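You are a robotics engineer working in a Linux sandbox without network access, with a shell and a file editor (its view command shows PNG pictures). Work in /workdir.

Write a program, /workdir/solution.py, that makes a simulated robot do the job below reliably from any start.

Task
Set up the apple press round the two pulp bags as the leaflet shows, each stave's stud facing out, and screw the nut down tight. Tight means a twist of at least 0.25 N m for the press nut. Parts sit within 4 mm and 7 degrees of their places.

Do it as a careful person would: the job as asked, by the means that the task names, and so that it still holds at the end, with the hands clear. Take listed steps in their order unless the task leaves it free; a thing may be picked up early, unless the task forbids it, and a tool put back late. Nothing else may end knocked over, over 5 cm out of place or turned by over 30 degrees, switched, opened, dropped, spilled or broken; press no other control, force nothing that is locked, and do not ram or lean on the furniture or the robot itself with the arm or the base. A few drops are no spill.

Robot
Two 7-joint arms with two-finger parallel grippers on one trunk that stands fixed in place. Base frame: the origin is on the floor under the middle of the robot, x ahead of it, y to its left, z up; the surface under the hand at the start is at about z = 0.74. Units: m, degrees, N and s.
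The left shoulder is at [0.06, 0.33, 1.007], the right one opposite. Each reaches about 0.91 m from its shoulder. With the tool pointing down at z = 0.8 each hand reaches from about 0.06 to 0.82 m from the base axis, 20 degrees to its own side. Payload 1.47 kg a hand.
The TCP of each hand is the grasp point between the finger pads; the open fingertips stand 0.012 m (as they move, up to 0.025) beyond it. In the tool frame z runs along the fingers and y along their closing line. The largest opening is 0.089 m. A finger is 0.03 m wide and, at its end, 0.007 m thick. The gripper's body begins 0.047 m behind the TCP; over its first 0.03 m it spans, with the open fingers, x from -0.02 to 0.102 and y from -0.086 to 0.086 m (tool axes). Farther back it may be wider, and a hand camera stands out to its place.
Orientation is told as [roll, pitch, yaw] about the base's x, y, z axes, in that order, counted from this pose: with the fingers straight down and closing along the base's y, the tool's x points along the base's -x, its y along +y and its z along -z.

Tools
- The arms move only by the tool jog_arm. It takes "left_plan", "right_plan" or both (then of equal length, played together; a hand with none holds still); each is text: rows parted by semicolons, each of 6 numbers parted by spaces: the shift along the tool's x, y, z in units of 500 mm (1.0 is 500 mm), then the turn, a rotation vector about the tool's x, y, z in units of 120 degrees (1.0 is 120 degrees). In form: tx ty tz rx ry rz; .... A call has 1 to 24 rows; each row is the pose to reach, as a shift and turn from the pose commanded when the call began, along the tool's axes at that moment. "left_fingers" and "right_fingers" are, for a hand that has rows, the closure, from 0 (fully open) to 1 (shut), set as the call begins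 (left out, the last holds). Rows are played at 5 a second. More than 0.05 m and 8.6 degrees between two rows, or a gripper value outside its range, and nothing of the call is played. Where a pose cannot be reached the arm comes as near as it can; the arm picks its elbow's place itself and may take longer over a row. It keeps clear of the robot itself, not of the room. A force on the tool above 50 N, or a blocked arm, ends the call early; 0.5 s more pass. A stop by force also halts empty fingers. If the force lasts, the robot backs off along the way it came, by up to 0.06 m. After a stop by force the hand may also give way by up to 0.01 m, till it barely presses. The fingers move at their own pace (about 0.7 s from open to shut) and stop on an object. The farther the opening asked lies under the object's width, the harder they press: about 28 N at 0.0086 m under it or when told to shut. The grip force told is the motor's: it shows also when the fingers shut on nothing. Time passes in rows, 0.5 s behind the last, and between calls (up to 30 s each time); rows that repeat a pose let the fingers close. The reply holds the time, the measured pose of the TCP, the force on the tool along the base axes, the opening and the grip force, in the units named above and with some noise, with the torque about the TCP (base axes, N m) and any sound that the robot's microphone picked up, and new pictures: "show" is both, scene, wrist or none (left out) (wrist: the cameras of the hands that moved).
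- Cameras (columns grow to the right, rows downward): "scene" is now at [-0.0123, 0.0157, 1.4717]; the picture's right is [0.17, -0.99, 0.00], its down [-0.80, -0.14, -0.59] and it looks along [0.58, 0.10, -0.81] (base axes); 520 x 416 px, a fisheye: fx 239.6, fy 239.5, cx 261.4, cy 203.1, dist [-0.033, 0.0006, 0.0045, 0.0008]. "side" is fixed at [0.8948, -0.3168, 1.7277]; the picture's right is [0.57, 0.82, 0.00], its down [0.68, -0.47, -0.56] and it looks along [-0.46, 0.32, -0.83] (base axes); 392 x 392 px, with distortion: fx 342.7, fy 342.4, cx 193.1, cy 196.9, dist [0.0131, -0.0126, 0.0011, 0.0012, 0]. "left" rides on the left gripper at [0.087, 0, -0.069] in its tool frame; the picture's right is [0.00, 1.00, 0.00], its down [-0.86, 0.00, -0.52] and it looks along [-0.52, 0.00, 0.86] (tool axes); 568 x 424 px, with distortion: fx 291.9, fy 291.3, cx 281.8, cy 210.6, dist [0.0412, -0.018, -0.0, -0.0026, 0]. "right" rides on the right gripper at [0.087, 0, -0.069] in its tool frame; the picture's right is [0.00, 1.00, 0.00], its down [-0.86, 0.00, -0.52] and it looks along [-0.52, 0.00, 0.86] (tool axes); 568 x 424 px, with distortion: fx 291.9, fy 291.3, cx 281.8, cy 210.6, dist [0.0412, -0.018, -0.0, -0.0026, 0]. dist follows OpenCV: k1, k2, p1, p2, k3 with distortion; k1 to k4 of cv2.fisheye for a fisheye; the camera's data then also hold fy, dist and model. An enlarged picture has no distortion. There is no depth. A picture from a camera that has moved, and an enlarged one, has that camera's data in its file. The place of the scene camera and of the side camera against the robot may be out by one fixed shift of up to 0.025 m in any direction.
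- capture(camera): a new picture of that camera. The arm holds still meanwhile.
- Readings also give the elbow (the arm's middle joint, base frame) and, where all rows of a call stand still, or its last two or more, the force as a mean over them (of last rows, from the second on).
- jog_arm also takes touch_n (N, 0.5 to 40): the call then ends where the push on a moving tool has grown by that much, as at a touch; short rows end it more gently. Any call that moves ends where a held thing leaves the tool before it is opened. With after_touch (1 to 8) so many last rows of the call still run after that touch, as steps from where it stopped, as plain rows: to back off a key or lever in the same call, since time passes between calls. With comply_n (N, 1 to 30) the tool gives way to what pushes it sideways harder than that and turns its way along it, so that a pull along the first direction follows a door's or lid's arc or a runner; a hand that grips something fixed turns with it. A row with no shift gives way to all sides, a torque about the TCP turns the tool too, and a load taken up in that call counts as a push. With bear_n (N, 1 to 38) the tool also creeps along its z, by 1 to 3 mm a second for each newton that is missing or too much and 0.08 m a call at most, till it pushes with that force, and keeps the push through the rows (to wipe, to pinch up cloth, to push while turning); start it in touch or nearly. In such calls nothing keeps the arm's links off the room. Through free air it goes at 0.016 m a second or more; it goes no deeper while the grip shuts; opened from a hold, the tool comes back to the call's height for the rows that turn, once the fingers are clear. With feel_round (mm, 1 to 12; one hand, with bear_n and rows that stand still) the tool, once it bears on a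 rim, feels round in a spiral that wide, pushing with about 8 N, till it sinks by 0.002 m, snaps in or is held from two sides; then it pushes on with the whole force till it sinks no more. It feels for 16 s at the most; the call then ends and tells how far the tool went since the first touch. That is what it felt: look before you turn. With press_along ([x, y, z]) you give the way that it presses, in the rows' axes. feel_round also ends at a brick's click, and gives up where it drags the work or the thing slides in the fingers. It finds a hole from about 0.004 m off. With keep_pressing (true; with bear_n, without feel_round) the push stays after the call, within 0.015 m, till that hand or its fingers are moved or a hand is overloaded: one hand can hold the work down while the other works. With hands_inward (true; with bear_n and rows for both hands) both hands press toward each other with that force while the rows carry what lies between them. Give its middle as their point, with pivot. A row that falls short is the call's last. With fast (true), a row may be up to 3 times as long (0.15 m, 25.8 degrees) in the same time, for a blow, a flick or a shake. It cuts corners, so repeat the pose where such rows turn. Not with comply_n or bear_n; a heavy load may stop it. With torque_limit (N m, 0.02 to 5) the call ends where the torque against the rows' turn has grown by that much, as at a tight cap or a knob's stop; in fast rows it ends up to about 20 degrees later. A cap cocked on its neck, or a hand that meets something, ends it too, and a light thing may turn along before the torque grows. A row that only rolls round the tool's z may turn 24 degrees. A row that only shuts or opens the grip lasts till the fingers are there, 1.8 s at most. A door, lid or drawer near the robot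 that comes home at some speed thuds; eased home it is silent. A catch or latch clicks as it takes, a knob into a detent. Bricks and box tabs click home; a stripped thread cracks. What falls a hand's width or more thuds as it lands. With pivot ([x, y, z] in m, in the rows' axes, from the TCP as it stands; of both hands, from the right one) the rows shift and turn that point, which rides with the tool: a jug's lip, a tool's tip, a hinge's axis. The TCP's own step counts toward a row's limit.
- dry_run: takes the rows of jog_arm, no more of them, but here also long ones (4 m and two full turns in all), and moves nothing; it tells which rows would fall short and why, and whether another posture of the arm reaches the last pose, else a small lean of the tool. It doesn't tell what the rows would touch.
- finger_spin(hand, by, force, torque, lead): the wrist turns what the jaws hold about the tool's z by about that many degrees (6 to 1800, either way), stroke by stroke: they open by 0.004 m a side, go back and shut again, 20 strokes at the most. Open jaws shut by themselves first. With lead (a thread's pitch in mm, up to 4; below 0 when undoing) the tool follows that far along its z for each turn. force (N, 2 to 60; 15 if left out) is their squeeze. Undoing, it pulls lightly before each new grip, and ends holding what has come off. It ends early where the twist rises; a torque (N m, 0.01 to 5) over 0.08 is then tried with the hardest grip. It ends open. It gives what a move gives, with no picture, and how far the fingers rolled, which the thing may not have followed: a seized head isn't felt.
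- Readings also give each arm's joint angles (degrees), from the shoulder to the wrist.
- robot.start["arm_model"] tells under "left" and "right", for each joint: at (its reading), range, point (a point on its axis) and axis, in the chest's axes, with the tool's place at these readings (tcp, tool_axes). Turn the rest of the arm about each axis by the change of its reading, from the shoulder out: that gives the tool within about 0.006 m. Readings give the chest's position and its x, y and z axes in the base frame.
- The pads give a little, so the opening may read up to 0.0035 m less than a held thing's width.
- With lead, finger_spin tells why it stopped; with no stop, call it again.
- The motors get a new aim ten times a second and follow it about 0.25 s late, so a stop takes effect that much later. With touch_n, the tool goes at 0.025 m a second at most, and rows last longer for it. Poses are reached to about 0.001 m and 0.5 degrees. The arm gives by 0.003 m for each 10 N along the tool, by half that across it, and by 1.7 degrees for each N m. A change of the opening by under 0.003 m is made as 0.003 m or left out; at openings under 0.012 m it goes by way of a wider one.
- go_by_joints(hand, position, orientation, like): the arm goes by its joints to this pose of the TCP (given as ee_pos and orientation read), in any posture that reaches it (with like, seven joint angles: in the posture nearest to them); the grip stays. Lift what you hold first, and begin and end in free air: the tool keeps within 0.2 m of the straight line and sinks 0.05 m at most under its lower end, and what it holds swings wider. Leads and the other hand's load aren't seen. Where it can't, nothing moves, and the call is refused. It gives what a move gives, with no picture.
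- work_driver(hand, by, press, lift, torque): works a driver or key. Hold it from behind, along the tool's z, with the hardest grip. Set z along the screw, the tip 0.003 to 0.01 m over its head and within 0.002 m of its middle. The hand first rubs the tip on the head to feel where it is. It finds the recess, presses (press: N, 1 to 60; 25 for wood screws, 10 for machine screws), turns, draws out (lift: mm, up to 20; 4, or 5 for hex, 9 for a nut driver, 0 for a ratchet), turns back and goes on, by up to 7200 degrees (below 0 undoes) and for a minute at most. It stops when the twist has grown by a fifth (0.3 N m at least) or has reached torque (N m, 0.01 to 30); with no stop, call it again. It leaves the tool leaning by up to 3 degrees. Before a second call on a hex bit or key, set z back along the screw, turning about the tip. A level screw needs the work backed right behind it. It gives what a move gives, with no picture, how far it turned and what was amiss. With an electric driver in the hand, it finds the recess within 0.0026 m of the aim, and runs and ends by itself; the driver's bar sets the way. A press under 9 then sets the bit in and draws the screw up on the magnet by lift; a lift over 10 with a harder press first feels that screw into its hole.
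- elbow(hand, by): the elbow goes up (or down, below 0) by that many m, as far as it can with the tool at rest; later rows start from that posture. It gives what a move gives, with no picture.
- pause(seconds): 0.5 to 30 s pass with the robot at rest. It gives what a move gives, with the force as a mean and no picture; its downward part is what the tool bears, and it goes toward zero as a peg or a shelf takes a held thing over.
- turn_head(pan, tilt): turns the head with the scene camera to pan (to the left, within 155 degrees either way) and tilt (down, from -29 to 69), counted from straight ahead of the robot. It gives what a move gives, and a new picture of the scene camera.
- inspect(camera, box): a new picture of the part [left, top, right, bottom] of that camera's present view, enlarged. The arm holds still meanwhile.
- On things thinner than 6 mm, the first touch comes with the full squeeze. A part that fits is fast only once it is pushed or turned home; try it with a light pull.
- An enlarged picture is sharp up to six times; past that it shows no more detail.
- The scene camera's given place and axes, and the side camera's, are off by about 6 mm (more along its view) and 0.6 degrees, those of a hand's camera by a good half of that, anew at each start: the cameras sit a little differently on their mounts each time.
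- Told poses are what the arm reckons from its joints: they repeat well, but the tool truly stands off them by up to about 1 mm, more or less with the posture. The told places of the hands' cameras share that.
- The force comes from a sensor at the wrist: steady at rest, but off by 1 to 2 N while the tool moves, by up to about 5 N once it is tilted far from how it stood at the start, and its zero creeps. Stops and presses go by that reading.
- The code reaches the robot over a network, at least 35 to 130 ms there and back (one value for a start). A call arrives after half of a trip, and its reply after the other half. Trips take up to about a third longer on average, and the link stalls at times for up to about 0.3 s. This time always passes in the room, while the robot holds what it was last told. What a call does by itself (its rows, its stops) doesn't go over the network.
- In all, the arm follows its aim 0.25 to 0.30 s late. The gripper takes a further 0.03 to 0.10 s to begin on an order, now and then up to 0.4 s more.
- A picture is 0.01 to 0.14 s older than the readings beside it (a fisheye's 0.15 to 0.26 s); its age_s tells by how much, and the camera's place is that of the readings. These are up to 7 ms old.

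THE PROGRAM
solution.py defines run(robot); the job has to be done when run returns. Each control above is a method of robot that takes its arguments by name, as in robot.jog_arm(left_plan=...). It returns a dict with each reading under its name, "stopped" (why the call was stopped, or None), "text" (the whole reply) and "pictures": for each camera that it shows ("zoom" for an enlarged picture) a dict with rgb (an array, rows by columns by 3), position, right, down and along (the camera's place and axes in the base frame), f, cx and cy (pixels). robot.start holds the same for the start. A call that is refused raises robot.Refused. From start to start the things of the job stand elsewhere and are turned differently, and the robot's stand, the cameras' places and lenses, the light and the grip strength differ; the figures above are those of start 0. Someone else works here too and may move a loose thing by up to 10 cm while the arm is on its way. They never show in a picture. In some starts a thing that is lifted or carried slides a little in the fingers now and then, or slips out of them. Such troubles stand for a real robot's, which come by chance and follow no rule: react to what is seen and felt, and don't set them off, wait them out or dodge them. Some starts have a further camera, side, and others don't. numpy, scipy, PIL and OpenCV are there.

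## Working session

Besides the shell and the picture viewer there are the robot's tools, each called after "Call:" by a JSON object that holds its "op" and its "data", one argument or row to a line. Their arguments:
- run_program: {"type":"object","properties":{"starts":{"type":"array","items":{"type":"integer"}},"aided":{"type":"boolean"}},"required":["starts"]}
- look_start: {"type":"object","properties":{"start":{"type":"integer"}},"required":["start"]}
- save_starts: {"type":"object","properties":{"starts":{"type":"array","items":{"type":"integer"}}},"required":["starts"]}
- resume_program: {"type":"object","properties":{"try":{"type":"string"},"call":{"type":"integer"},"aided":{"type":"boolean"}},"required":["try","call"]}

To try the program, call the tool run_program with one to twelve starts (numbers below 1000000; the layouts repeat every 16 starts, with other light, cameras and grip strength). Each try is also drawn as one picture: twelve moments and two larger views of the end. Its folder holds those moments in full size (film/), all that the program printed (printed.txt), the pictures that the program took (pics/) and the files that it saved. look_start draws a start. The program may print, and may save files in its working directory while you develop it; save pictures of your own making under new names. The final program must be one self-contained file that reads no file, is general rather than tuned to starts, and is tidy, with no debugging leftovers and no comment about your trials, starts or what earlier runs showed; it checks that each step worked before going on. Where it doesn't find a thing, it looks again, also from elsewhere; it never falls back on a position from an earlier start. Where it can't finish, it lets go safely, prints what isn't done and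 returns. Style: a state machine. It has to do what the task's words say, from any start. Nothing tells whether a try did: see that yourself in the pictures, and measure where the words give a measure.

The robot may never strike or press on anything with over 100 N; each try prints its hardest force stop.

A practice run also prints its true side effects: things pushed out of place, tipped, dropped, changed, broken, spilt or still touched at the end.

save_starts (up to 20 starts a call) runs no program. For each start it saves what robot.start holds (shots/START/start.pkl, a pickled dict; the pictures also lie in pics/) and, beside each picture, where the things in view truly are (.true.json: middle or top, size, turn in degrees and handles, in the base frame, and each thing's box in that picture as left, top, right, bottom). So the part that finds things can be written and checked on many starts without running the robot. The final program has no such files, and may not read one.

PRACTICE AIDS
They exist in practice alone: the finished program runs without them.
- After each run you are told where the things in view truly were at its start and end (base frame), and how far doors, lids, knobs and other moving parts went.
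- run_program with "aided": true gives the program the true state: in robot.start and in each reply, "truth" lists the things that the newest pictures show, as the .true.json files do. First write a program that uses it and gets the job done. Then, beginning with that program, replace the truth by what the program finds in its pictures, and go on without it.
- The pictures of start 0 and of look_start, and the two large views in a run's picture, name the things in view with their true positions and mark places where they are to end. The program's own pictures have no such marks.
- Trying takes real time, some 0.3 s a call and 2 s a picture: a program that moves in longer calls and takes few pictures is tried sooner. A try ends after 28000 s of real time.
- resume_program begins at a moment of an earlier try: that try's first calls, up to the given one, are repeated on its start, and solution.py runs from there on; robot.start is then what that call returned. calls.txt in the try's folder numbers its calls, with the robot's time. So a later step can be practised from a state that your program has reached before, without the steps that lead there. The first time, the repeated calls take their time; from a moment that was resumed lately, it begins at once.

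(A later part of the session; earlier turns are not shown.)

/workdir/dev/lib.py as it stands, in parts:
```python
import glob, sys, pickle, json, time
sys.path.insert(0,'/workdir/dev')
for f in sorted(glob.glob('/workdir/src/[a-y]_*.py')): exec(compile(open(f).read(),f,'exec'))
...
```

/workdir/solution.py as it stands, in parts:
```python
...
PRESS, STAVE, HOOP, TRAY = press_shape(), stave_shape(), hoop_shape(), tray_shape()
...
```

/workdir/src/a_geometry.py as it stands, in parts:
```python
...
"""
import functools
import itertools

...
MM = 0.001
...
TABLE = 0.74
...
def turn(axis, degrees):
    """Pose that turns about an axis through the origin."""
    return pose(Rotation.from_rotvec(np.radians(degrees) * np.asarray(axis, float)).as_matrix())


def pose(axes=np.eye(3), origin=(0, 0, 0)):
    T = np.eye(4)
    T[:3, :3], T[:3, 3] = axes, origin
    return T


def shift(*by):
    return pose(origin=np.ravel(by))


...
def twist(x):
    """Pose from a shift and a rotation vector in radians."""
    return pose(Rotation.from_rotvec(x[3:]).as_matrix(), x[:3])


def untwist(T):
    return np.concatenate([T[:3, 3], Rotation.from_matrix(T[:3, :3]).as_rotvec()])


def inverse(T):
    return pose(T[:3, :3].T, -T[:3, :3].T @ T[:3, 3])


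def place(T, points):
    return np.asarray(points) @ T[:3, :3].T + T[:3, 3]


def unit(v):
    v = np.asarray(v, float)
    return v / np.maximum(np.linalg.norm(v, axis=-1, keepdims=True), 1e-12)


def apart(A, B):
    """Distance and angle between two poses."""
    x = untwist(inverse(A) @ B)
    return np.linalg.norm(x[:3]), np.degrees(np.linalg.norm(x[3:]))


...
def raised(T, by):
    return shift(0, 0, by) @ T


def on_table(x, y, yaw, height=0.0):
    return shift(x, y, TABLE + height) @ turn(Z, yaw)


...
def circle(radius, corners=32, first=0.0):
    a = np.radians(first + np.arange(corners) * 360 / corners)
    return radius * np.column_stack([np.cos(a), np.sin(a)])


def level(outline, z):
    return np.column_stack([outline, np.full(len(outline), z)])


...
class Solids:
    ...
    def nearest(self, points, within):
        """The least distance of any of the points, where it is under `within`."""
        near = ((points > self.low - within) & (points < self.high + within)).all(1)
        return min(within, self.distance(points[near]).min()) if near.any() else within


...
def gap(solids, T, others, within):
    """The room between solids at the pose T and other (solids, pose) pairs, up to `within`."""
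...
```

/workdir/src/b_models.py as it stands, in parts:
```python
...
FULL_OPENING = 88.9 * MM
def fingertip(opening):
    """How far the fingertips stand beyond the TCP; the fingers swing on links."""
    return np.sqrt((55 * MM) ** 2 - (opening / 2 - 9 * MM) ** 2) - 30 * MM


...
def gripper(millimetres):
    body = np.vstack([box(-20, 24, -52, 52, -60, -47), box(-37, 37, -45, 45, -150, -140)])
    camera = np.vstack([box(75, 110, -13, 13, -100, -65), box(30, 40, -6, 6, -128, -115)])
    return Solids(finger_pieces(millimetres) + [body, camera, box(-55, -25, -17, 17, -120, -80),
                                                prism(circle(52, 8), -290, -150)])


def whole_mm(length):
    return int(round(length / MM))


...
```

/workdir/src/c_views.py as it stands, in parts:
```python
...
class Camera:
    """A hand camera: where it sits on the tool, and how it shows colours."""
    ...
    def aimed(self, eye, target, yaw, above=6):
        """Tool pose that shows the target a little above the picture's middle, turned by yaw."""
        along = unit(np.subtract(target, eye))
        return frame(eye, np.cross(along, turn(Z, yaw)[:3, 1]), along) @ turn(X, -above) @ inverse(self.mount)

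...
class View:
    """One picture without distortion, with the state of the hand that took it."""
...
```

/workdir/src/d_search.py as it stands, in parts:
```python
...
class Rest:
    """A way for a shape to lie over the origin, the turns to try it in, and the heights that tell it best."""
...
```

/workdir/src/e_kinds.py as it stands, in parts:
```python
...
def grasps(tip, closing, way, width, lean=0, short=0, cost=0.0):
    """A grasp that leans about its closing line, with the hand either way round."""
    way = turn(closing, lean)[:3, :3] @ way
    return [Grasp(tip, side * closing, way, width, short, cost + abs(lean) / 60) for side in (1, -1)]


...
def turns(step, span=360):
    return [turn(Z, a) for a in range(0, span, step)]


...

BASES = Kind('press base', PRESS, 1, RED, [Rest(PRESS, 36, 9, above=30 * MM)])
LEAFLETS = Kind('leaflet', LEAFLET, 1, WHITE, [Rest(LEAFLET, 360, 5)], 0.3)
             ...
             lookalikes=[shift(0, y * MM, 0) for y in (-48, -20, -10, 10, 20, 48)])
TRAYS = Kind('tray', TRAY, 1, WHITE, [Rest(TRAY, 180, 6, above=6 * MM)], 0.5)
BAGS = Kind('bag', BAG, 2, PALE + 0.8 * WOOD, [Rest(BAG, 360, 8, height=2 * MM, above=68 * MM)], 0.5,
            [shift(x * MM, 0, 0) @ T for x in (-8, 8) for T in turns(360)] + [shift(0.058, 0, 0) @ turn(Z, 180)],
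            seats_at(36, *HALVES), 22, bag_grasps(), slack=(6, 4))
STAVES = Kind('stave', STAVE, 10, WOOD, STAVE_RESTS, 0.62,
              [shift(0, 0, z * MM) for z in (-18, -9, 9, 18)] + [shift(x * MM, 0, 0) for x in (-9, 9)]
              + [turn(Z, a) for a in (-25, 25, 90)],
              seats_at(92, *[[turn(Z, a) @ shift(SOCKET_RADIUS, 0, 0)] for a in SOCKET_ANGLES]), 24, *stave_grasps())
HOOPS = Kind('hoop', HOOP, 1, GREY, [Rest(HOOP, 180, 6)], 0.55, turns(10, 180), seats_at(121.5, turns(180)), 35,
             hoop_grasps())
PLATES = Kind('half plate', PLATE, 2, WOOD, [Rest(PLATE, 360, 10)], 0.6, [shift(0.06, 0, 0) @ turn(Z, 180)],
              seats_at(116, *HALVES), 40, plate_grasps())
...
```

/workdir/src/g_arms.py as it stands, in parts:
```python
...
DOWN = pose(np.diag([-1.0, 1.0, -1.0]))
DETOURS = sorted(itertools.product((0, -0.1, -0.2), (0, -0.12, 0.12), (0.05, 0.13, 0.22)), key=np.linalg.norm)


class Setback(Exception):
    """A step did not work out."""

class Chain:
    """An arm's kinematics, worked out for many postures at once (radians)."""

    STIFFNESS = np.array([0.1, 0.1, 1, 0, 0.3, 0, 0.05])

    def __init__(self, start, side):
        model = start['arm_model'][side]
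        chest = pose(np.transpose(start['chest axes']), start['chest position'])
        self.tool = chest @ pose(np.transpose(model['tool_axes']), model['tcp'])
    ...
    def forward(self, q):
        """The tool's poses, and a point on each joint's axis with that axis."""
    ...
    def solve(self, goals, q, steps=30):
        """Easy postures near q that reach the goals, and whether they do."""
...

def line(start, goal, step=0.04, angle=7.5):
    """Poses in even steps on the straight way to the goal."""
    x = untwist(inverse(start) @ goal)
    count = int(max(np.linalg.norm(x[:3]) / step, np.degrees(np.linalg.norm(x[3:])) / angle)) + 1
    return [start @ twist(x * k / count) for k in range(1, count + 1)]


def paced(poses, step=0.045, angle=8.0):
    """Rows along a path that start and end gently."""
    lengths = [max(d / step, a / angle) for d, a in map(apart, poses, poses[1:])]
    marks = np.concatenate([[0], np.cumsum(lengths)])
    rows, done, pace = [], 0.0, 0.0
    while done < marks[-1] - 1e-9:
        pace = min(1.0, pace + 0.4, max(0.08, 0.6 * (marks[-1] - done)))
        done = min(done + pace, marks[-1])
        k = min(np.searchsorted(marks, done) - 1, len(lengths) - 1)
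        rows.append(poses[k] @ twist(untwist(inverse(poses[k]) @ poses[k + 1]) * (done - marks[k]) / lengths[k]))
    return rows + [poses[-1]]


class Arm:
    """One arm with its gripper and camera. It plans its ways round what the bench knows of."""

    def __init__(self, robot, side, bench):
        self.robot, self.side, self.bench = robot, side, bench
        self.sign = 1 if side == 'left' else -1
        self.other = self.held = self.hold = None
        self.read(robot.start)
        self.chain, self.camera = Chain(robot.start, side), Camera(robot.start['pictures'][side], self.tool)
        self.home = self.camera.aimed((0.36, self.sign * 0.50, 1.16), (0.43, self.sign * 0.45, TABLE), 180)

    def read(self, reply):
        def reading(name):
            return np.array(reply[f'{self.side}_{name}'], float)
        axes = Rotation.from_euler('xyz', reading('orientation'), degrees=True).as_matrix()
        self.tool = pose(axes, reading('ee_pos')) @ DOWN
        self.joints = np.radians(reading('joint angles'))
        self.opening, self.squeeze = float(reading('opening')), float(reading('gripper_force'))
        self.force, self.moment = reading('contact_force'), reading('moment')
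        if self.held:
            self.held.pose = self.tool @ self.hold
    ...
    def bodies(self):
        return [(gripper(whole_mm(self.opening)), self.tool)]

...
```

```bash
cd /workdir && python3 - <<'EOF'
s=open('src/e_kinds.py').read()
s=s.replace("[Rest(PRESS, 36, 9, above=30 * MM)])","[Rest(PRESS, 36, 9, above=30 * MM)], lookalikes=turns(6, 36))")
s=s.replace("above=6 * MM)], 0.5)","above=6 * MM)], 0.5,\n             [turn(Z, 90)] + [shift(*by * MM, 0) for by in circle(10, 6)])")
open('src/e_kinds.py','w').write(s)

s=open('src/g_arms.py').read()
i=s.index("def line(start"); 
head=s[:i]
head=head.replace('''DETOURS = sorted(itertools.product((0, -0.1, -0.2), (0, -0.12, 0.12), (0.05, 0.13, 0.22)), key=np.linalg.norm)
''','''DETOURS = sorted(itertools.product((0, -0.1, -0.2, 0.1), (0, -0.12, 0.12), (0.0, 0.06, 0.14, 0.24)), key=np.linalg.norm)
SIDEWAYS = level(circle(1, 8), 0)
FREE = 25 * MM
''')
open('src/g_arms.py','w').write(head+'''def line(start, goal, step=0.04, angle=7.5):
    """Poses in even steps on the straight way to the goal."""
    x = untwist(inverse(start) @ goal)
    count = int(max(np.linalg.norm(x[:3]) / step, np.degrees(np.linalg.norm(x[3:])) / angle)) + 1
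    return [start @ twist(x * k / count) for k in range(1, count + 1)]


def paced(poses, step=0.045, angle=8.0):
    """Rows along a path that start and end gently."""
    lengths = [max(d / step, a / angle) for d, a in map(apart, poses, poses[1:])]
    marks = np.concatenate([[0], np.cumsum(lengths)])
    rows, done, pace = [], 0.0, 0.0
    while done < marks[-1] - 1e-9:
        pace = min(1.0, pace + 0.4, max(0.08, 0.6 * (marks[-1] - done)))
        done = min(done + pace, marks[-1])
        k = min(np.searchsorted(marks, done) - 1, len(lengths) - 1)
        rows.append(poses[k] @ twist(untwist(inverse(poses[k]) @ poses[k + 1]) * (done - marks[k]) / lengths[k]))
    return rows + [poses[-1]]


class Mover:
    """A gripper at some opening with what it carries, and the things that both have to keep off."""

    def __init__(self, opening, things, load=()):
        self.things, self.moving = things, [(gripper(whole_mm(opening)), np.eye(4)), *load]

    def room(self, tool, within):
        """The least room all round at a pose of the tool, up to `within`."""
        for solids, hold in self.moving:
            T = tool @ hold
            within = gap(solids, T, self.things, min(within, place(T, solids.corners)[:, 2].min() - TABLE))
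        return within

    def is_clear(self, path, margin, growth=0.2):
        """Whether a path keeps the margin, or gains on the room at its ends where that is less."""
        ends = [(T[:3, 3], self.room(T, margin)) for T in (path[0], path[-1])]
        for k in sorted(range(len(path)), key=lambda k: (k % 4 != 1, k)):
            need = min(margin, *(room - MM + growth * np.linalg.norm(path[k][:3, 3] - at) for at, room in ends))
            if self.room(path[k], margin) < need:
                return False
        return True

    def ways_out(self, T):
        """Near poses with room all round that a straight line leads to, the plainest first."""
        if self.room(T, FREE) >= FREE:
            yield T
        slanted = [unit(Z + aside * way) for aside in (0.35, 1, 5) for way in SIDEWAYS]
        for growth, ways in ((0.15, [Z, -T[:3, 2], *slanted]), (0, [Z, *slanted])):
            for way in ways:
                if self.is_clear([T, *line(T, shift(way * 0.024) @ T, 0.004), T], 0.003, growth):
                    outs = (shift(way * distance) @ T for distance in np.arange(0.03, 0.19, 0.015))
                    out = next((out for out in outs if self.room(out, FREE) >= FREE), None)
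                    if out is not None and self.is_clear([T, *line(T, out, 0.006)], 0.003, growth):
                        yield out


class Arm:
    """One arm with its gripper and camera. It plans its ways round what the bench knows of."""

    def __init__(self, robot, side, bench):
        self.robot, self.side, self.bench = robot, side, bench
        self.sign = 1 if side == 'left' else -1
        self.other = self.held = self.hold = self.width = None
        self.read(robot.start)
        self.chain, self.camera = Chain(robot.start, side), Camera(robot.start['pictures'][side], self.tool)
        self.home = self.camera.aimed((0.36, self.sign * 0.52, 1.17), (0.40, self.sign * 0.48, TABLE), 180)

    def read(self, reply):
        def reading(name):
            return np.array(reply[f'{self.side}_{name}'], float)
        axes = Rotation.from_euler('xyz', reading('orientation'), degrees=True).as_matrix()
        self.tool = pose(axes, reading('ee_pos')) @ DOWN
        self.joints = np.radians(reading('joint angles'))
        self.opening, self.force, self.moment = float(reading('opening')), reading('contact_force'), reading('moment')
        if self.held:
            self.held.pose = self.tool @ self.hold

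    def take(self, part, width):
        self.held, self.hold, self.width = part, inverse(self.tool) @ part.pose, width

    def grips(self, width):
        return width - 4.5 * MM < self.opening < width + 3.5 * MM

    def call(self, control, **arguments):
        try:
            reply = getattr(self.robot, control)(**arguments)
        except self.robot.Refused as refusal:
            raise Refusal(f'{control} was refused: {refusal}') from refusal
        self.read(reply)
        self.other.read(reply)
        for arm in (self, self.other):
            if arm.held and not arm.grips(arm.width):
                lost, arm.held = arm.held, None
                raise Setback(f'the {lost.kind.name} left the {arm.side} hand')
        return reply

    def play(self, rows, opening=None, **options):
        """Plays poses as rows; tells why they were stopped, if they were."""
        if opening is not None:
            options[f'{self.side}_fingers'] = float(np.clip(1 - opening / FULL_OPENING, 0, 1))
        base = self.tool
        for first in range(0, len(rows), 24):
            steps = [untwist(inverse(base) @ row) / np.repeat([0.5, np.radians(120)], 3)
                     for row in rows[first:first + 24]]
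            options[f'{self.side}_plan'] = ';'.join(' '.join(f'{v:.6f}' for v in step) for step in steps)
            stopped = self.call('jog_arm', **options)['stopped']
            if stopped:
                return stopped
            base = rows[first + len(steps) - 1]
        return None

    def move(self, *goals, speed=0.2, **options):
        """Moves on straight lines through the goals, in free air."""
        stopped = self.play(paced([self.tool, *goals], speed / 5), **options)
        if stopped or apart(self.tool, goals[-1])[0] > 6 * MM:
            raise Setback(f'the {self.side} arm did not get there ({stopped})')

    def feel(self, goal, force, step=5 * MM, **options):
        """Moves slowly towards the goal; tells whether it touched something on the way."""
        return bool(self.play(line(self.tool, goal, step, 2), touch_n=force, **options))

    def fingers(self, opening):
        self.play([self.tool], opening)

    def picture(self, target=None, radius=None):
        """A picture of everything in sight, or an enlarged one of a ball round the target."""
        if target is None:
            taken = self.robot.capture(camera=self.side)['pictures'][self.side]
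        else:
            window = self.camera.window(self.tool, target, radius)
            taken = self.robot.inspect(camera=self.side, box=window)['pictures']['zoom']
        return View(taken, self.camera, self.tool, self.opening)

    @property
    def body(self):
        return gripper(whole_mm(self.opening)), self.tool

    def mover(self, *spare):
        things = self.bench.bodies(self.held, *spare) + [self.other.body]
        return Mover(self.opening, things, [(self.held.shape, self.hold)] if self.held else [])

    def links_are_free(self, postures, other_posture=None):
        """Whether the links keep off the things on the bench and, if its posture is given, the other arm."""
        bones = self.chain.bones(postures).reshape(-1, 3)
        if other_posture is not None:
            others = self.other.chain.bones(other_posture[None])[0]
            tools = self.chain.forward(postures)[0]
            hands = np.vstack([tools[:, :3, 3] - 0.08 * tools[:, :3, 2], bones])
            if np.linalg.norm(hands[:, None] - others, axis=2).min() < 0.15:
                return False
        return bones[:, 2].min() > TABLE + 0.09 and all(
            solids.nearest(place(inverse(T), bones), 0.08) >= 0.08 for solids, T in self.bench.bodies())

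    def way_out(self, mover, T, posture):
        """The first of a mover's ways out that the arm can follow, as a pose and a posture."""
        for out in itertools.islice(mover.ways_out(T), 6):
            postures, reached = self.chain.solve(out[None], posture[None], 6)
            if reached[0]:
                return out, postures[0]
        return None

    def can_swing(self, mover, first, last):
        postures = np.linspace(first, last, int(abs(last - first).max() / 0.05) + 2)
        path = self.chain.forward(postures)[0]
        ends = path[[0, -1], :3, 3]
        off_line = np.linalg.norm(path[:, :3, 3] - np.linspace(*ends, len(path)), axis=1).max()
        return (path[:, 2, 3].min() > ends[:, 2].min() - 0.045 and off_line < 0.19
                and self.links_are_free(postures, self.other.joints) and mover.is_clear(path, FREE - 2 * MM))

    def route(self, goal, posture):
        """Legs to the goal: a pose each, with a posture where the arm is to go by its joints."""
        mover = self.mover()
        if mover.room(goal, MM) < MM or not self.links_are_free(posture[None], self.other.joints):
            return None
        if abs(posture - self.joints).max() < 0.5 and apart(self.tool, goal)[0] < 0.15:
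            if mover.is_clear([self.tool, *line(self.tool, goal, 0.008, 3)], 0.012):
                return [(goal, None)]
        leave, arrive = self.way_out(mover, self.tool, self.joints), self.way_out(mover, goal, posture)
        if not leave or not arrive:
            return None
        (up, first), last = leave, arrive[1]
        if self.can_swing(mover, first, last):
            return [(up, None), arrive, (goal, None)]
        halfway = np.linspace(first, last, 9)[[4, 2, 6, 0, 8]]
        vias = np.array([shift(by) @ T for by in DETOURS for T in self.chain.forward(halfway)[0]])
        postures, reached = self.chain.solve(vias, np.tile(halfway, (len(DETOURS), 1)), 10)
        starts, ends = [], []
        for via in zip(vias[reached], postures[reached]):
            if mover.room(via[0], 0.04) >= 0.04:
                from_first, to_last = self.can_swing(mover, first, via[1]), self.can_swing(mover, via[1], last)
                if from_first and to_last:
                    return [(up, None), via, arrive, (goal, None)]
                starts += [via] * from_first
                ends += [via] * to_last
        for one, two in itertools.product(starts[::len(starts) // 6 + 1], ends[::len(ends) // 6 + 1]):
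            if self.can_swing(mover, one[1], two[1]):
                return [(up, None), one, two, arrive, (goal, None)]
        return None

    def swing(self, goal, posture):
        angles = Rotation.from_matrix((goal @ DOWN)[:3, :3]).as_euler('xyz', degrees=True)
        stopped = self.call('go_by_joints', hand=self.side, position=goal[:3, 3].tolist(),
                            orientation=angles.tolist(), like=np.degrees(posture).tolist())['stopped']
        if stopped:
            raise Setback(f'the {self.side} arm was stopped ({stopped})')

    def is_at(self, goal):
        distance, angle = apart(self.tool, goal)
        return distance < 2 * MM and angle < 1

    def follow(self, legs):
        for goal, posture in legs:
            if posture is not None:
                self.swing(goal, posture)
            elif not self.is_at(goal):
                self.move(goal)

    def travel(self, goals, costs=0.0, postures=None):
        """Goes to the easiest of the goals that it can get to, and returns its index."""
        if postures is None:
            postures, strains = self.chain.postures(goals, self.joints)
            costs = costs + strains
        costs = costs + np.zeros(len(goals))
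        for k in np.argsort(costs)[:min(10, np.isfinite(costs).sum())]:
            with contextlib.suppress(Refusal):
                if legs := self.route(goals[k], postures[k]):
                    self.follow(legs)
                    return k
        raise Setback(f'the {self.side} arm has no clear way')

    def go_home(self):
        if not self.is_at(self.home):
            self.travel([self.home, raised(self.home, 0.08), shift(0.1, 0, 0) @ self.home], np.arange(3))

    def look(self, target, sights, distance, costs=0.0):
        """Turns the camera to a target along any of the lines of sight, which point away from it."""
        eyes = [target + distance * unit(sight) for sight in sights]
        goals = [self.camera.aimed(eye, target, yaw) for eye in eyes for yaw in range(0, 360, 30)]
        mover = self.mover()
        blocked = [np.inf * (mover.room(goal, FREE) < FREE or None) if False else 0 for goal in goals]
        return self.travel(goals, np.repeat(costs + np.zeros(len(sights)), 12) + blocked) // 12
''')
s=open('src/g_arms.py').read()
s=s.replace("blocked = [np.inf * (mover.room(goal, FREE) < FREE or None) if False else 0 for goal in goals]","blocked = [0 if mover.room(goal, FREE) >= FREE else np.inf for goal in goals]")
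s=s.replace('''class Chain:''','''class Refusal(Setback):
    """The robot would not do what was asked, and has not moved."""


class Chain:''')
open('src/g_arms.py','w').write(s)
s=open('src/a_geometry.py').read()
s=s.replace("import functools\n","import contextlib\nimport enum\nimport functools\n")
open('src/a_geometry.py','w').write(s)
EOF
cat > tmp/r1.py <<'EOF'
import sys; sys.path.insert(0,'/workdir/dev')
from lib import *
P=on_table(0,0,0); th=[(PRESS,P)]
def rep(k,seat,others):
    print(k.name)
    for g in k.setting[::2]:
        r=[Mover(g.width+2*sl,others).room(P@seat@g.pose@f,.02) for sl in (0,.003,.004) for f in (np.eye(4),turn(Z,180))]
        tip=(g.pose@shift(0,0,fingertip(g.width)))[:3,3]*1000
        print('  ',tip.round(0),g.pose[:3,2].round(2),whole_mm(g.width),'%.2f'%g.cost,(np.array(r)*1000).round(1))
def body(k,i): return (k.shape,P@k.seats[i][0])
rep(BAGS,BAGS.seats[0][0],th+[body(BAGS,1)]); th+=[body(BAGS,0),body(BAGS,1)]
rep(STAVES,STAVES.seats[0][0],th+[body(STAVES,i) for i in range(1,10)]); th+=[body(STAVES,i) for i in range(10)]
rep(HOOPS,HOOPS.seats[0][0],th); th+=[body(HOOPS,0)]
rep(PLATES,PLATES.seats[0][0],th+[body(PLATES,1)])
print('hand-over gaps')
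for G in STAVES.grasps[36:136:10]+STAVES.grasps[37:137:10]:
    tip=(G.pose@shift(0,0,fingertip(G.width)))[:3,3]*1000
    print(tip.round(0),G.pose[:3,0].round(1),(1000*np.array([gap(gripper(40),G.pose,[(gripper(24),H.pose)],.03) for H in STAVES.setting[12:24]])).round(0))
EOF
python3 tmp/r1.py
```

```text
bag
   [30. 24. 56.] [ 0.   -0.17 -0.98] 38 0.17 [3.3 3.3 2.6 2.6 2.4 2.4]
   [30. 24. 56.] [ 0.   -0.37 -0.93] 38 0.37 [3.4 3.4 2.6 2.6 2.9 2.9]
   [30. 26. 56.] [ 0.   -0.17 -0.98] 38 0.37 [4.3 4.3 4.2 4.2 4.  4. ]
   [30. 26. 56.] [ 0.   -0.37 -0.93] 38 0.57 [4.4 4.4 4.4 4.4 4.  4. ]
   [ 30. -24.  56.] [ 0.    0.17 -0.98] 38 0.17 [3.3 3.3 2.6 2.6 2.4 2.4]
   [ 30. -24.  56.] [ 0.    0.37 -0.93] 38 0.37 [3.4 3.4 2.6 2.6 2.9 2.9]
   [ 30. -26.  56.] [ 0.    0.17 -0.98] 38 0.37 [4.3 4.3 4.2 4.2 4.  4. ]
   [ 30. -26.  56.] [ 0.    0.37 -0.93] 38 0.57 [4.4 4.4 4.4 4.4 4.  4. ]
stave
   [ 0. -5. 38.] [ 0.    0.36 -0.93] 10 0.35 [-3.2 -3.2 -2.2 -2.2 -1.5 -1.5]
   [ 0. -4. 42.] [ 0.    0.36 -0.93] 10 0.55 [-2.1 -2.1 -0.8 -0.8 -0.  -0. ]
   [ 0. -3. 45.] [ 0.    0.36 -0.93] 10 0.70 [-0.7 -0.7  0.8  0.8  1.2  1.2]
   [ 0.  5. 38.] [ 0.   -0.36 -0.93] 10 0.35 [-3.2 -3.2 -2.2 -2.2 -1.5 -1.5]
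   [ 0.  4. 42.] [ 0.   -0.36 -0.93] 10 0.55 [-2.1 -2.1 -0.8 -0.8 -0.  -0. ]
   [ 0.  3. 45.] [ 0.   -0.36 -0.93] 10 0.70 [-0.7 -0.7  0.8  0.8  1.2  1.2]
   [ 0. -5. 38.] [ 0.    0.47 -0.88] 10 0.47 [-4.1 -4.1 -3.4 -3.4 -2.6 -2.6]
   [ 0. -4. 42.] [ 0.    0.47 -0.88] 10 0.67 [-3.  -3.  -1.8 -1.8 -1.3 -1.3]
   [ 0. -3. 45.] [ 0.    0.47 -0.88] 10 0.82 [-2.1 -2.1 -0.9 -0.9 -0.1 -0.1]
   [ 0.  5. 38.] [ 0.   -0.47 -0.88] 10 0.47 [-4.1 -4.1 -3.4 -3.4 -2.6 -2.6]
   [ 0.  4. 42.] [ 0.   -0.47 -0.88] 10 0.67 [-3.  -3.  -1.8 -1.8 -1.3 -1.3]
   [ 0.  3. 45.] [ 0.   -0.47 -0.88] 10 0.82 [-2.1 -2.1 -0.9 -0.9 -0.1 -0.1]
   [ 0. -5. 38.] [ 0.    0.59 -0.81] 10 0.60 [-3.5 -3.5 -4.3 -4.3 -4.8 -4.8]
   [ 0. -4. 42.] [ 0.    0.59 -0.81] 10 0.80 [-3.8 -3.8 -3.7 -3.7 -2.9 -2.9]
   [ 0. -3. 45.] [ 0.    0.59 -0.81] 10 0.95 [-3.2 -3.2 -2.2 -2.2 -1.7 -1.7]
   [ 0.  5. 38.] [ 0.   -0.59 -0.81] 10 0.60 [-3.5 -3.5 -4.3 -4.3 -4.8 -4.8]
   [ 0.  4. 42.] [ 0.   -0.59 -0.81] 10 0.80 [-3.8 -3.8 -3.7 -3.7 -2.9 -2.9]
   [ 0.  3. 45.] [ 0.   -0.59 -0.81] 10 0.95 [-3.2 -3.2 -2.2 -2.2 -1.7 -1.7]
hoop
   [ 0. 91.  2.] [ 0.  0. -1.] 18 0.00 [5.5 5.  8.5 5.  9.  5. ]
   [ 0. 91.  5.] [ 0.    0.26 -0.97] 18 0.25 [ 3.5 -6.   3.5 -6.   3.5 -6. ]
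   [ 0. 91.  5.] [ 0.   -0.26 -0.97] 18 0.25 [8.3 8.3 8.3 8.3 8.3 8.3]
   [  0. -91.   2.] [ 0.  0. -1.] 18 0.00 [5.  5.5 5.  8.5 5.  9. ]
   [  0. -91.   5.] [ 0.    0.26 -0.97] 18 0.25 [8.3 8.3 8.3 8.3 8.3 8.3]
   [  0. -91.   5.] [ 0.   -0.26 -0.97] 18 0.25 [-6.   3.5 -6.   3.5 -6.   3.5]
half plate
   [30. 24. 22.] [ 0.   -0.26 -0.97] 22 0.35 [-4.7 -4.7 -4.7 -4.7 -4.8 -4.8]
   [30. 24. 28.] [ 0.   -0.26 -0.97] 22 0.65 [-4.6 -4.6 -4.7 -4.7 -4.8 -4.8]
   [30. 24. 33.] [ 0.   -0.26 -0.97] 22 0.90 [-2.9 -2.9 -2.7 -2.7 -2.6 -2.6]
   [30. 24. 22.] [ 0.   -0.42 -0.91] 22 0.52 [-4.5 -4.5 -4.8 -4.8 -4.6 -4.6]
   [30. 24. 28.] [ 0.   -0.42 -0.91] 22 0.82 [-4.3 -4.3 -4.8 -4.8 -4.3 -4.3]
   [30. 24. 33.] [ 0.   -0.42 -0.91] 22 1.07 [-3.7 -3.7 -4.1 -4.1 -4.3 -4.3]
   [30. 28. 22.] [ 0.   -0.26 -0.97] 22 0.35 [-4.9 -4.9 -4.8 -4.8 -4.8 -4.8]
   [30. 28. 28.] [ 0.   -0.26 -0.97] 22 0.65 [-4.9 -4.9 -4.8 -4.8 -4.8 -4.8]
   [30. 28. 33.] [ 0.   -0.26 -0.97] 22 0.90 [-2.9 -2.9 -2.7 -2.7 -2.6 -2.6]
   [30. 28. 22.] [ 0.   -0.42 -0.91] 22 0.52 [-4.7 -4.7 -4.6 -4.6 -4.6 -4.6]
   [30. 28. 28.] [ 0.   -0.42 -0.91] 22 0.82 [-4.7 -4.7 -4.5 -4.5 -4.6 -4.6]
   [30. 28. 33.] [ 0.   -0.42 -0.91] 22 1.07 [-4.3 -4.3 -4.2 -4.2 -3.9 -3.9]
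   [ 30. -24.  22.] [ 0.    0.26 -0.97] 22 0.35 [-4.7 -4.7 -4.7 -4.7 -4.8 -4.8]
   [ 30. -24.  28.] [ 0.    0.26 -0.97] 22 0.65 [-4.6 -4.6 -4.7 -4.7 -4.8 -4.8]
   [ 30. -24.  33.] [ 0.    0.26 -0.97] 22 0.90 [-2.9 -2.9 -2.7 -2.7 -2.6 -2.6]
   [ 30. -24.  22.] [ 0.    0.42 -0.91] 22 0.52 [-4.5 -4.5 -4.8 -4.8 -4.6 -4.6]
   [ 30. -24.  28.] [ 0.    0.42 -0.91] 22 0.82 [-4.3 -4.3 -4.8 -4.8 -4.3 -4.3]
   [ 30. -24.  33.] [ 0.    0.42 -0.91] 22 1.07 [-3.7 -3.7 -4.1 -4.1 -4.3 -4.3]
   [ 30. -28.  22.] [ 0.    0.26 -0.97] 22 0.35 [-4.9 -4.9 -4.8 -4.8 -4.8 -4.8]
   [ 30. -28.  28.] [ 0.    0.26 -0.97] 22 0.65 [-4.9 -4.9 -4.8 -4.8 -4.8 -4.8]
   [ 30. -28.  33.] [ 0.    0.26 -0.97] 22 0.90 [-2.9 -2.9 -2.7 -2.7 -2.6 -2.6]
   [ 30. -28.  22.] [ 0.    0.42 -0.91] 22 0.52 [-4.7 -4.7 -4.6 -4.6 -4.6 -4.6]
   [ 30. -28.  28.] [ 0.    0.42 -0.91] 22 0.82 [-4.7 -4.7 -4.5 -4.5 -4.6 -4.6]
   [ 30. -28.  33.] [ 0.    0.42 -0.91] 22 1.07 [-4.3 -4.3 -4.2 -4.2 -3.9 -3.9]
   [22.  0. 20.] [ 0.  0. -1.] 68 0.00 [-6.  -4.7 -6.  -4.7 -6.  -4.7]
   [22.  0. 26.] [ 0.  0. -1.] 68 0.30 [-0. -0. -0. -0. -0. -0.]
   [22.  0. 32.] [ 0.  0. -1.] 68 0.60 [3.  3.  2.4 2.4 2.4 2.4]
   [22.  0. 20.] [-0.21  0.   -0.98] 68 0.20 [ 1.3  1.3 -0.9 -0.9 -1.2 -1.2]
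   [22.  0. 26.] [-0.21  0.   -0.98] 68 0.50 [2.4 2.4 0.8 0.8 0.3 0.3]
   [22.  0. 32.] [-0.21  0.   -0.98] 68 0.80 [2.9 2.9 1.8 1.8 1.3 1.3]
   [22.  0. 20.] [-0.41  0.   -0.91] 68 0.40 [-1.1 -1.1 -2.1 -2.1 -2.9 -2.9]
   [22.  0. 26.] [-0.41  0.   -0.91] 68 0.70 [ 1.1  1.1 -0.5 -0.5 -1.3 -1.3]
   [22.  0. 32.] [-0.41  0.   -0.91] 68 1.00 [2.4 2.4 1.3 1.3 0.8 0.8]
   [26.  0. 20.] [ 0.  0. -1.] 68 0.00 [-4.7 -1.  -4.7 -1.9 -4.7 -2.4]
   [26.  0. 26.] [ 0.  0. -1.] 68 0.30 [-0.1 -0.1 -1.9 -1.9 -2.4 -2.4]
   [26.  0. 32.] [ 0.  0. -1.] 68 0.60 [1.3 1.3 1.7 1.7 2.3 2.3]
   [26.  0. 20.] [-0.21  0.   -0.98] 68 0.20 [-1.8 -1.8 -3.1 -3.1 -3.8 -3.8]
   [26.  0. 26.] [-0.21  0.   -0.98] 68 0.50 [-0.5 -0.5 -2.3 -2.3 -3.  -3. ]
   [26.  0. 32.] [-0.21  0.   -0.98] 68 0.80 [ 0.2  0.2 -1.  -1.  -0.9 -0.9]
   [26.  0. 20.] [-0.41  0.   -0.91] 68 0.40 [-3.1 -3.1 -4.6 -4.6 -4.5 -4.5]
   [26.  0. 26.] [-0.41  0.   -0.91] 68 0.70 [-1.4 -1.4 -3.8 -3.8 -3.4 -3.4]
   [26.  0. 32.] [-0.41  0.   -0.91] 68 1.00 [ 0.2  0.2 -1.6 -1.6 -2.1 -2.1]
   [30.  0. 20.] [ 0.  0. -1.] 68 0.00 [-3.3 -3.3 -4.9 -4.9 -4.3 -4.3]
   [30.  0. 26.] [ 0.  0. -1.] 68 0.30 [-3.3 -3.3 -4.3 -4.3 -3.7 -3.7]
   [30.  0. 32.] [ 0.  0. -1.] 68 0.60 [-0.  -0.   1.7  1.7  2.3  2.3]
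   [30.  0. 20.] [-0.21  0.   -0.98] 68 0.20 [-4.3 -4.3 -4.9 -4.9 -4.2 -4.2]
   [30.  0. 26.] [-0.21  0.   -0.98] 68 0.50 [-3.5 -3.5 -4.9 -4.9 -4.2 -4.2]
   [30.  0. 32.] [-0.21  0.   -0.98] 68 0.80 [-2.8 -2.8 -1.5 -1.5 -0.9 -0.9]
   [30.  0. 20.] [-0.41  0.   -0.91] 68 0.40 [-4.7 -4.7 -4.7 -4.7 -4.6 -4.6]
   [30.  0. 26.] [-0.41  0.   -0.91] 68 0.70 [-4.7 -4.7 -4.6 -4.6 -4.6 -4.6]
   [30.  0. 32.] [-0.41  0.   -0.91] 68 1.00 [-3.1 -3.1 -4.6 -4.6 -4.  -4. ]
hand-over gaps
[ 6.  0. -4.] [ 0.  0. -1.] [15. 15. 18. 18. 20. 20. 15. 15. 18. 18. 20. 20.]
[6. 0. 4.] [ 0.  0. -1.] [10. 10. 13. 13. 15. 15. 10. 10. 13. 13. 15. 15.]
[  6.   0. -12.] [ 0.  0. -1.] [21. 21. 24. 24. 26. 26. 21. 21. 24. 24. 26. 26.]
[ 6.  0. 12.] [ 0.  0. -1.] [3. 3. 6. 6. 8. 8. 3. 3. 6. 6. 8. 8.]
[  6.   0. -22.] [ 0.  0. -1.] [29. 29. 30. 30. 30. 30. 29. 29. 30. 30. 30. 30.]
[ 6.  0. 22.] [ 0.  0. -1.] [-1. -1.  1.  1.  3.  3. -1. -1.  1.  1.  3.  3.]
[  6.   0. -34.] [ 0.  0. -1.] [30. 30. 30. 30. 30. 30. 30. 30. 30. 30. 30. 30.]
[ 6.  0. 34.] [ 0.  0. -1.] [-3. -3. -3. -3. -2. -2. -3. -3. -3. -3. -2. -2.]
[  6.   0. -46.] [ 0.  0. -1.] [30. 30. 30. 30. 30. 30. 30. 30. 30. 30. 30. 30.]
[ 6.  0. 46.] [ 0.  0. -1.] [-3. -3. -3. -3. -2. -2. -3. -3. -3. -3. -2. -2.]
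[ 6.  0. -4.] [0. 0. 1.] [15. 15. 18. 18. 19. 19. 15. 15. 18. 18. 19. 19.]
[6. 0. 4.] [0. 0. 1.] [10. 10. 13. 13. 15. 15. 10. 10. 13. 13. 15. 15.]
[  6.   0. -12.] [0. 0. 1.] [19. 19. 19. 19. 19. 19. 19. 19. 19. 19. 19. 19.]
[ 6.  0. 12.] [0. 0. 1.] [3. 3. 6. 6. 8. 8. 3. 3. 6. 6. 8. 8.]
[  6.   0. -22.] [0. 0. 1.] [19. 19. 19. 19. 20. 20. 19. 19. 19. 19. 20. 20.]
[ 6.  0. 22.] [0. 0. 1.] [-1. -1.  1.  1.  3.  3. -1. -1.  1.  1.  3.  3.]
[  6.   0. -34.] [0. 0. 1.] [22. 22. 25. 25. 27. 27. 22. 22. 25. 25. 27. 27.]
[ 6.  0. 34.] [0. 0. 1.] [-3. -3. -3. -3. -2. -2. -3. -3. -3. -3. -2. -2.]
[  6.   0. -46.] [0. 0. 1.] [29. 29. 29. 29. 29. 29. 29. 29. 29. 29. 29. 29.]
[ 6.  0. 46.] [0. 0. 1.] [-3. -3. -3. -3. -2. -2. -3. -3. -3. -3. -2. -2.]
```

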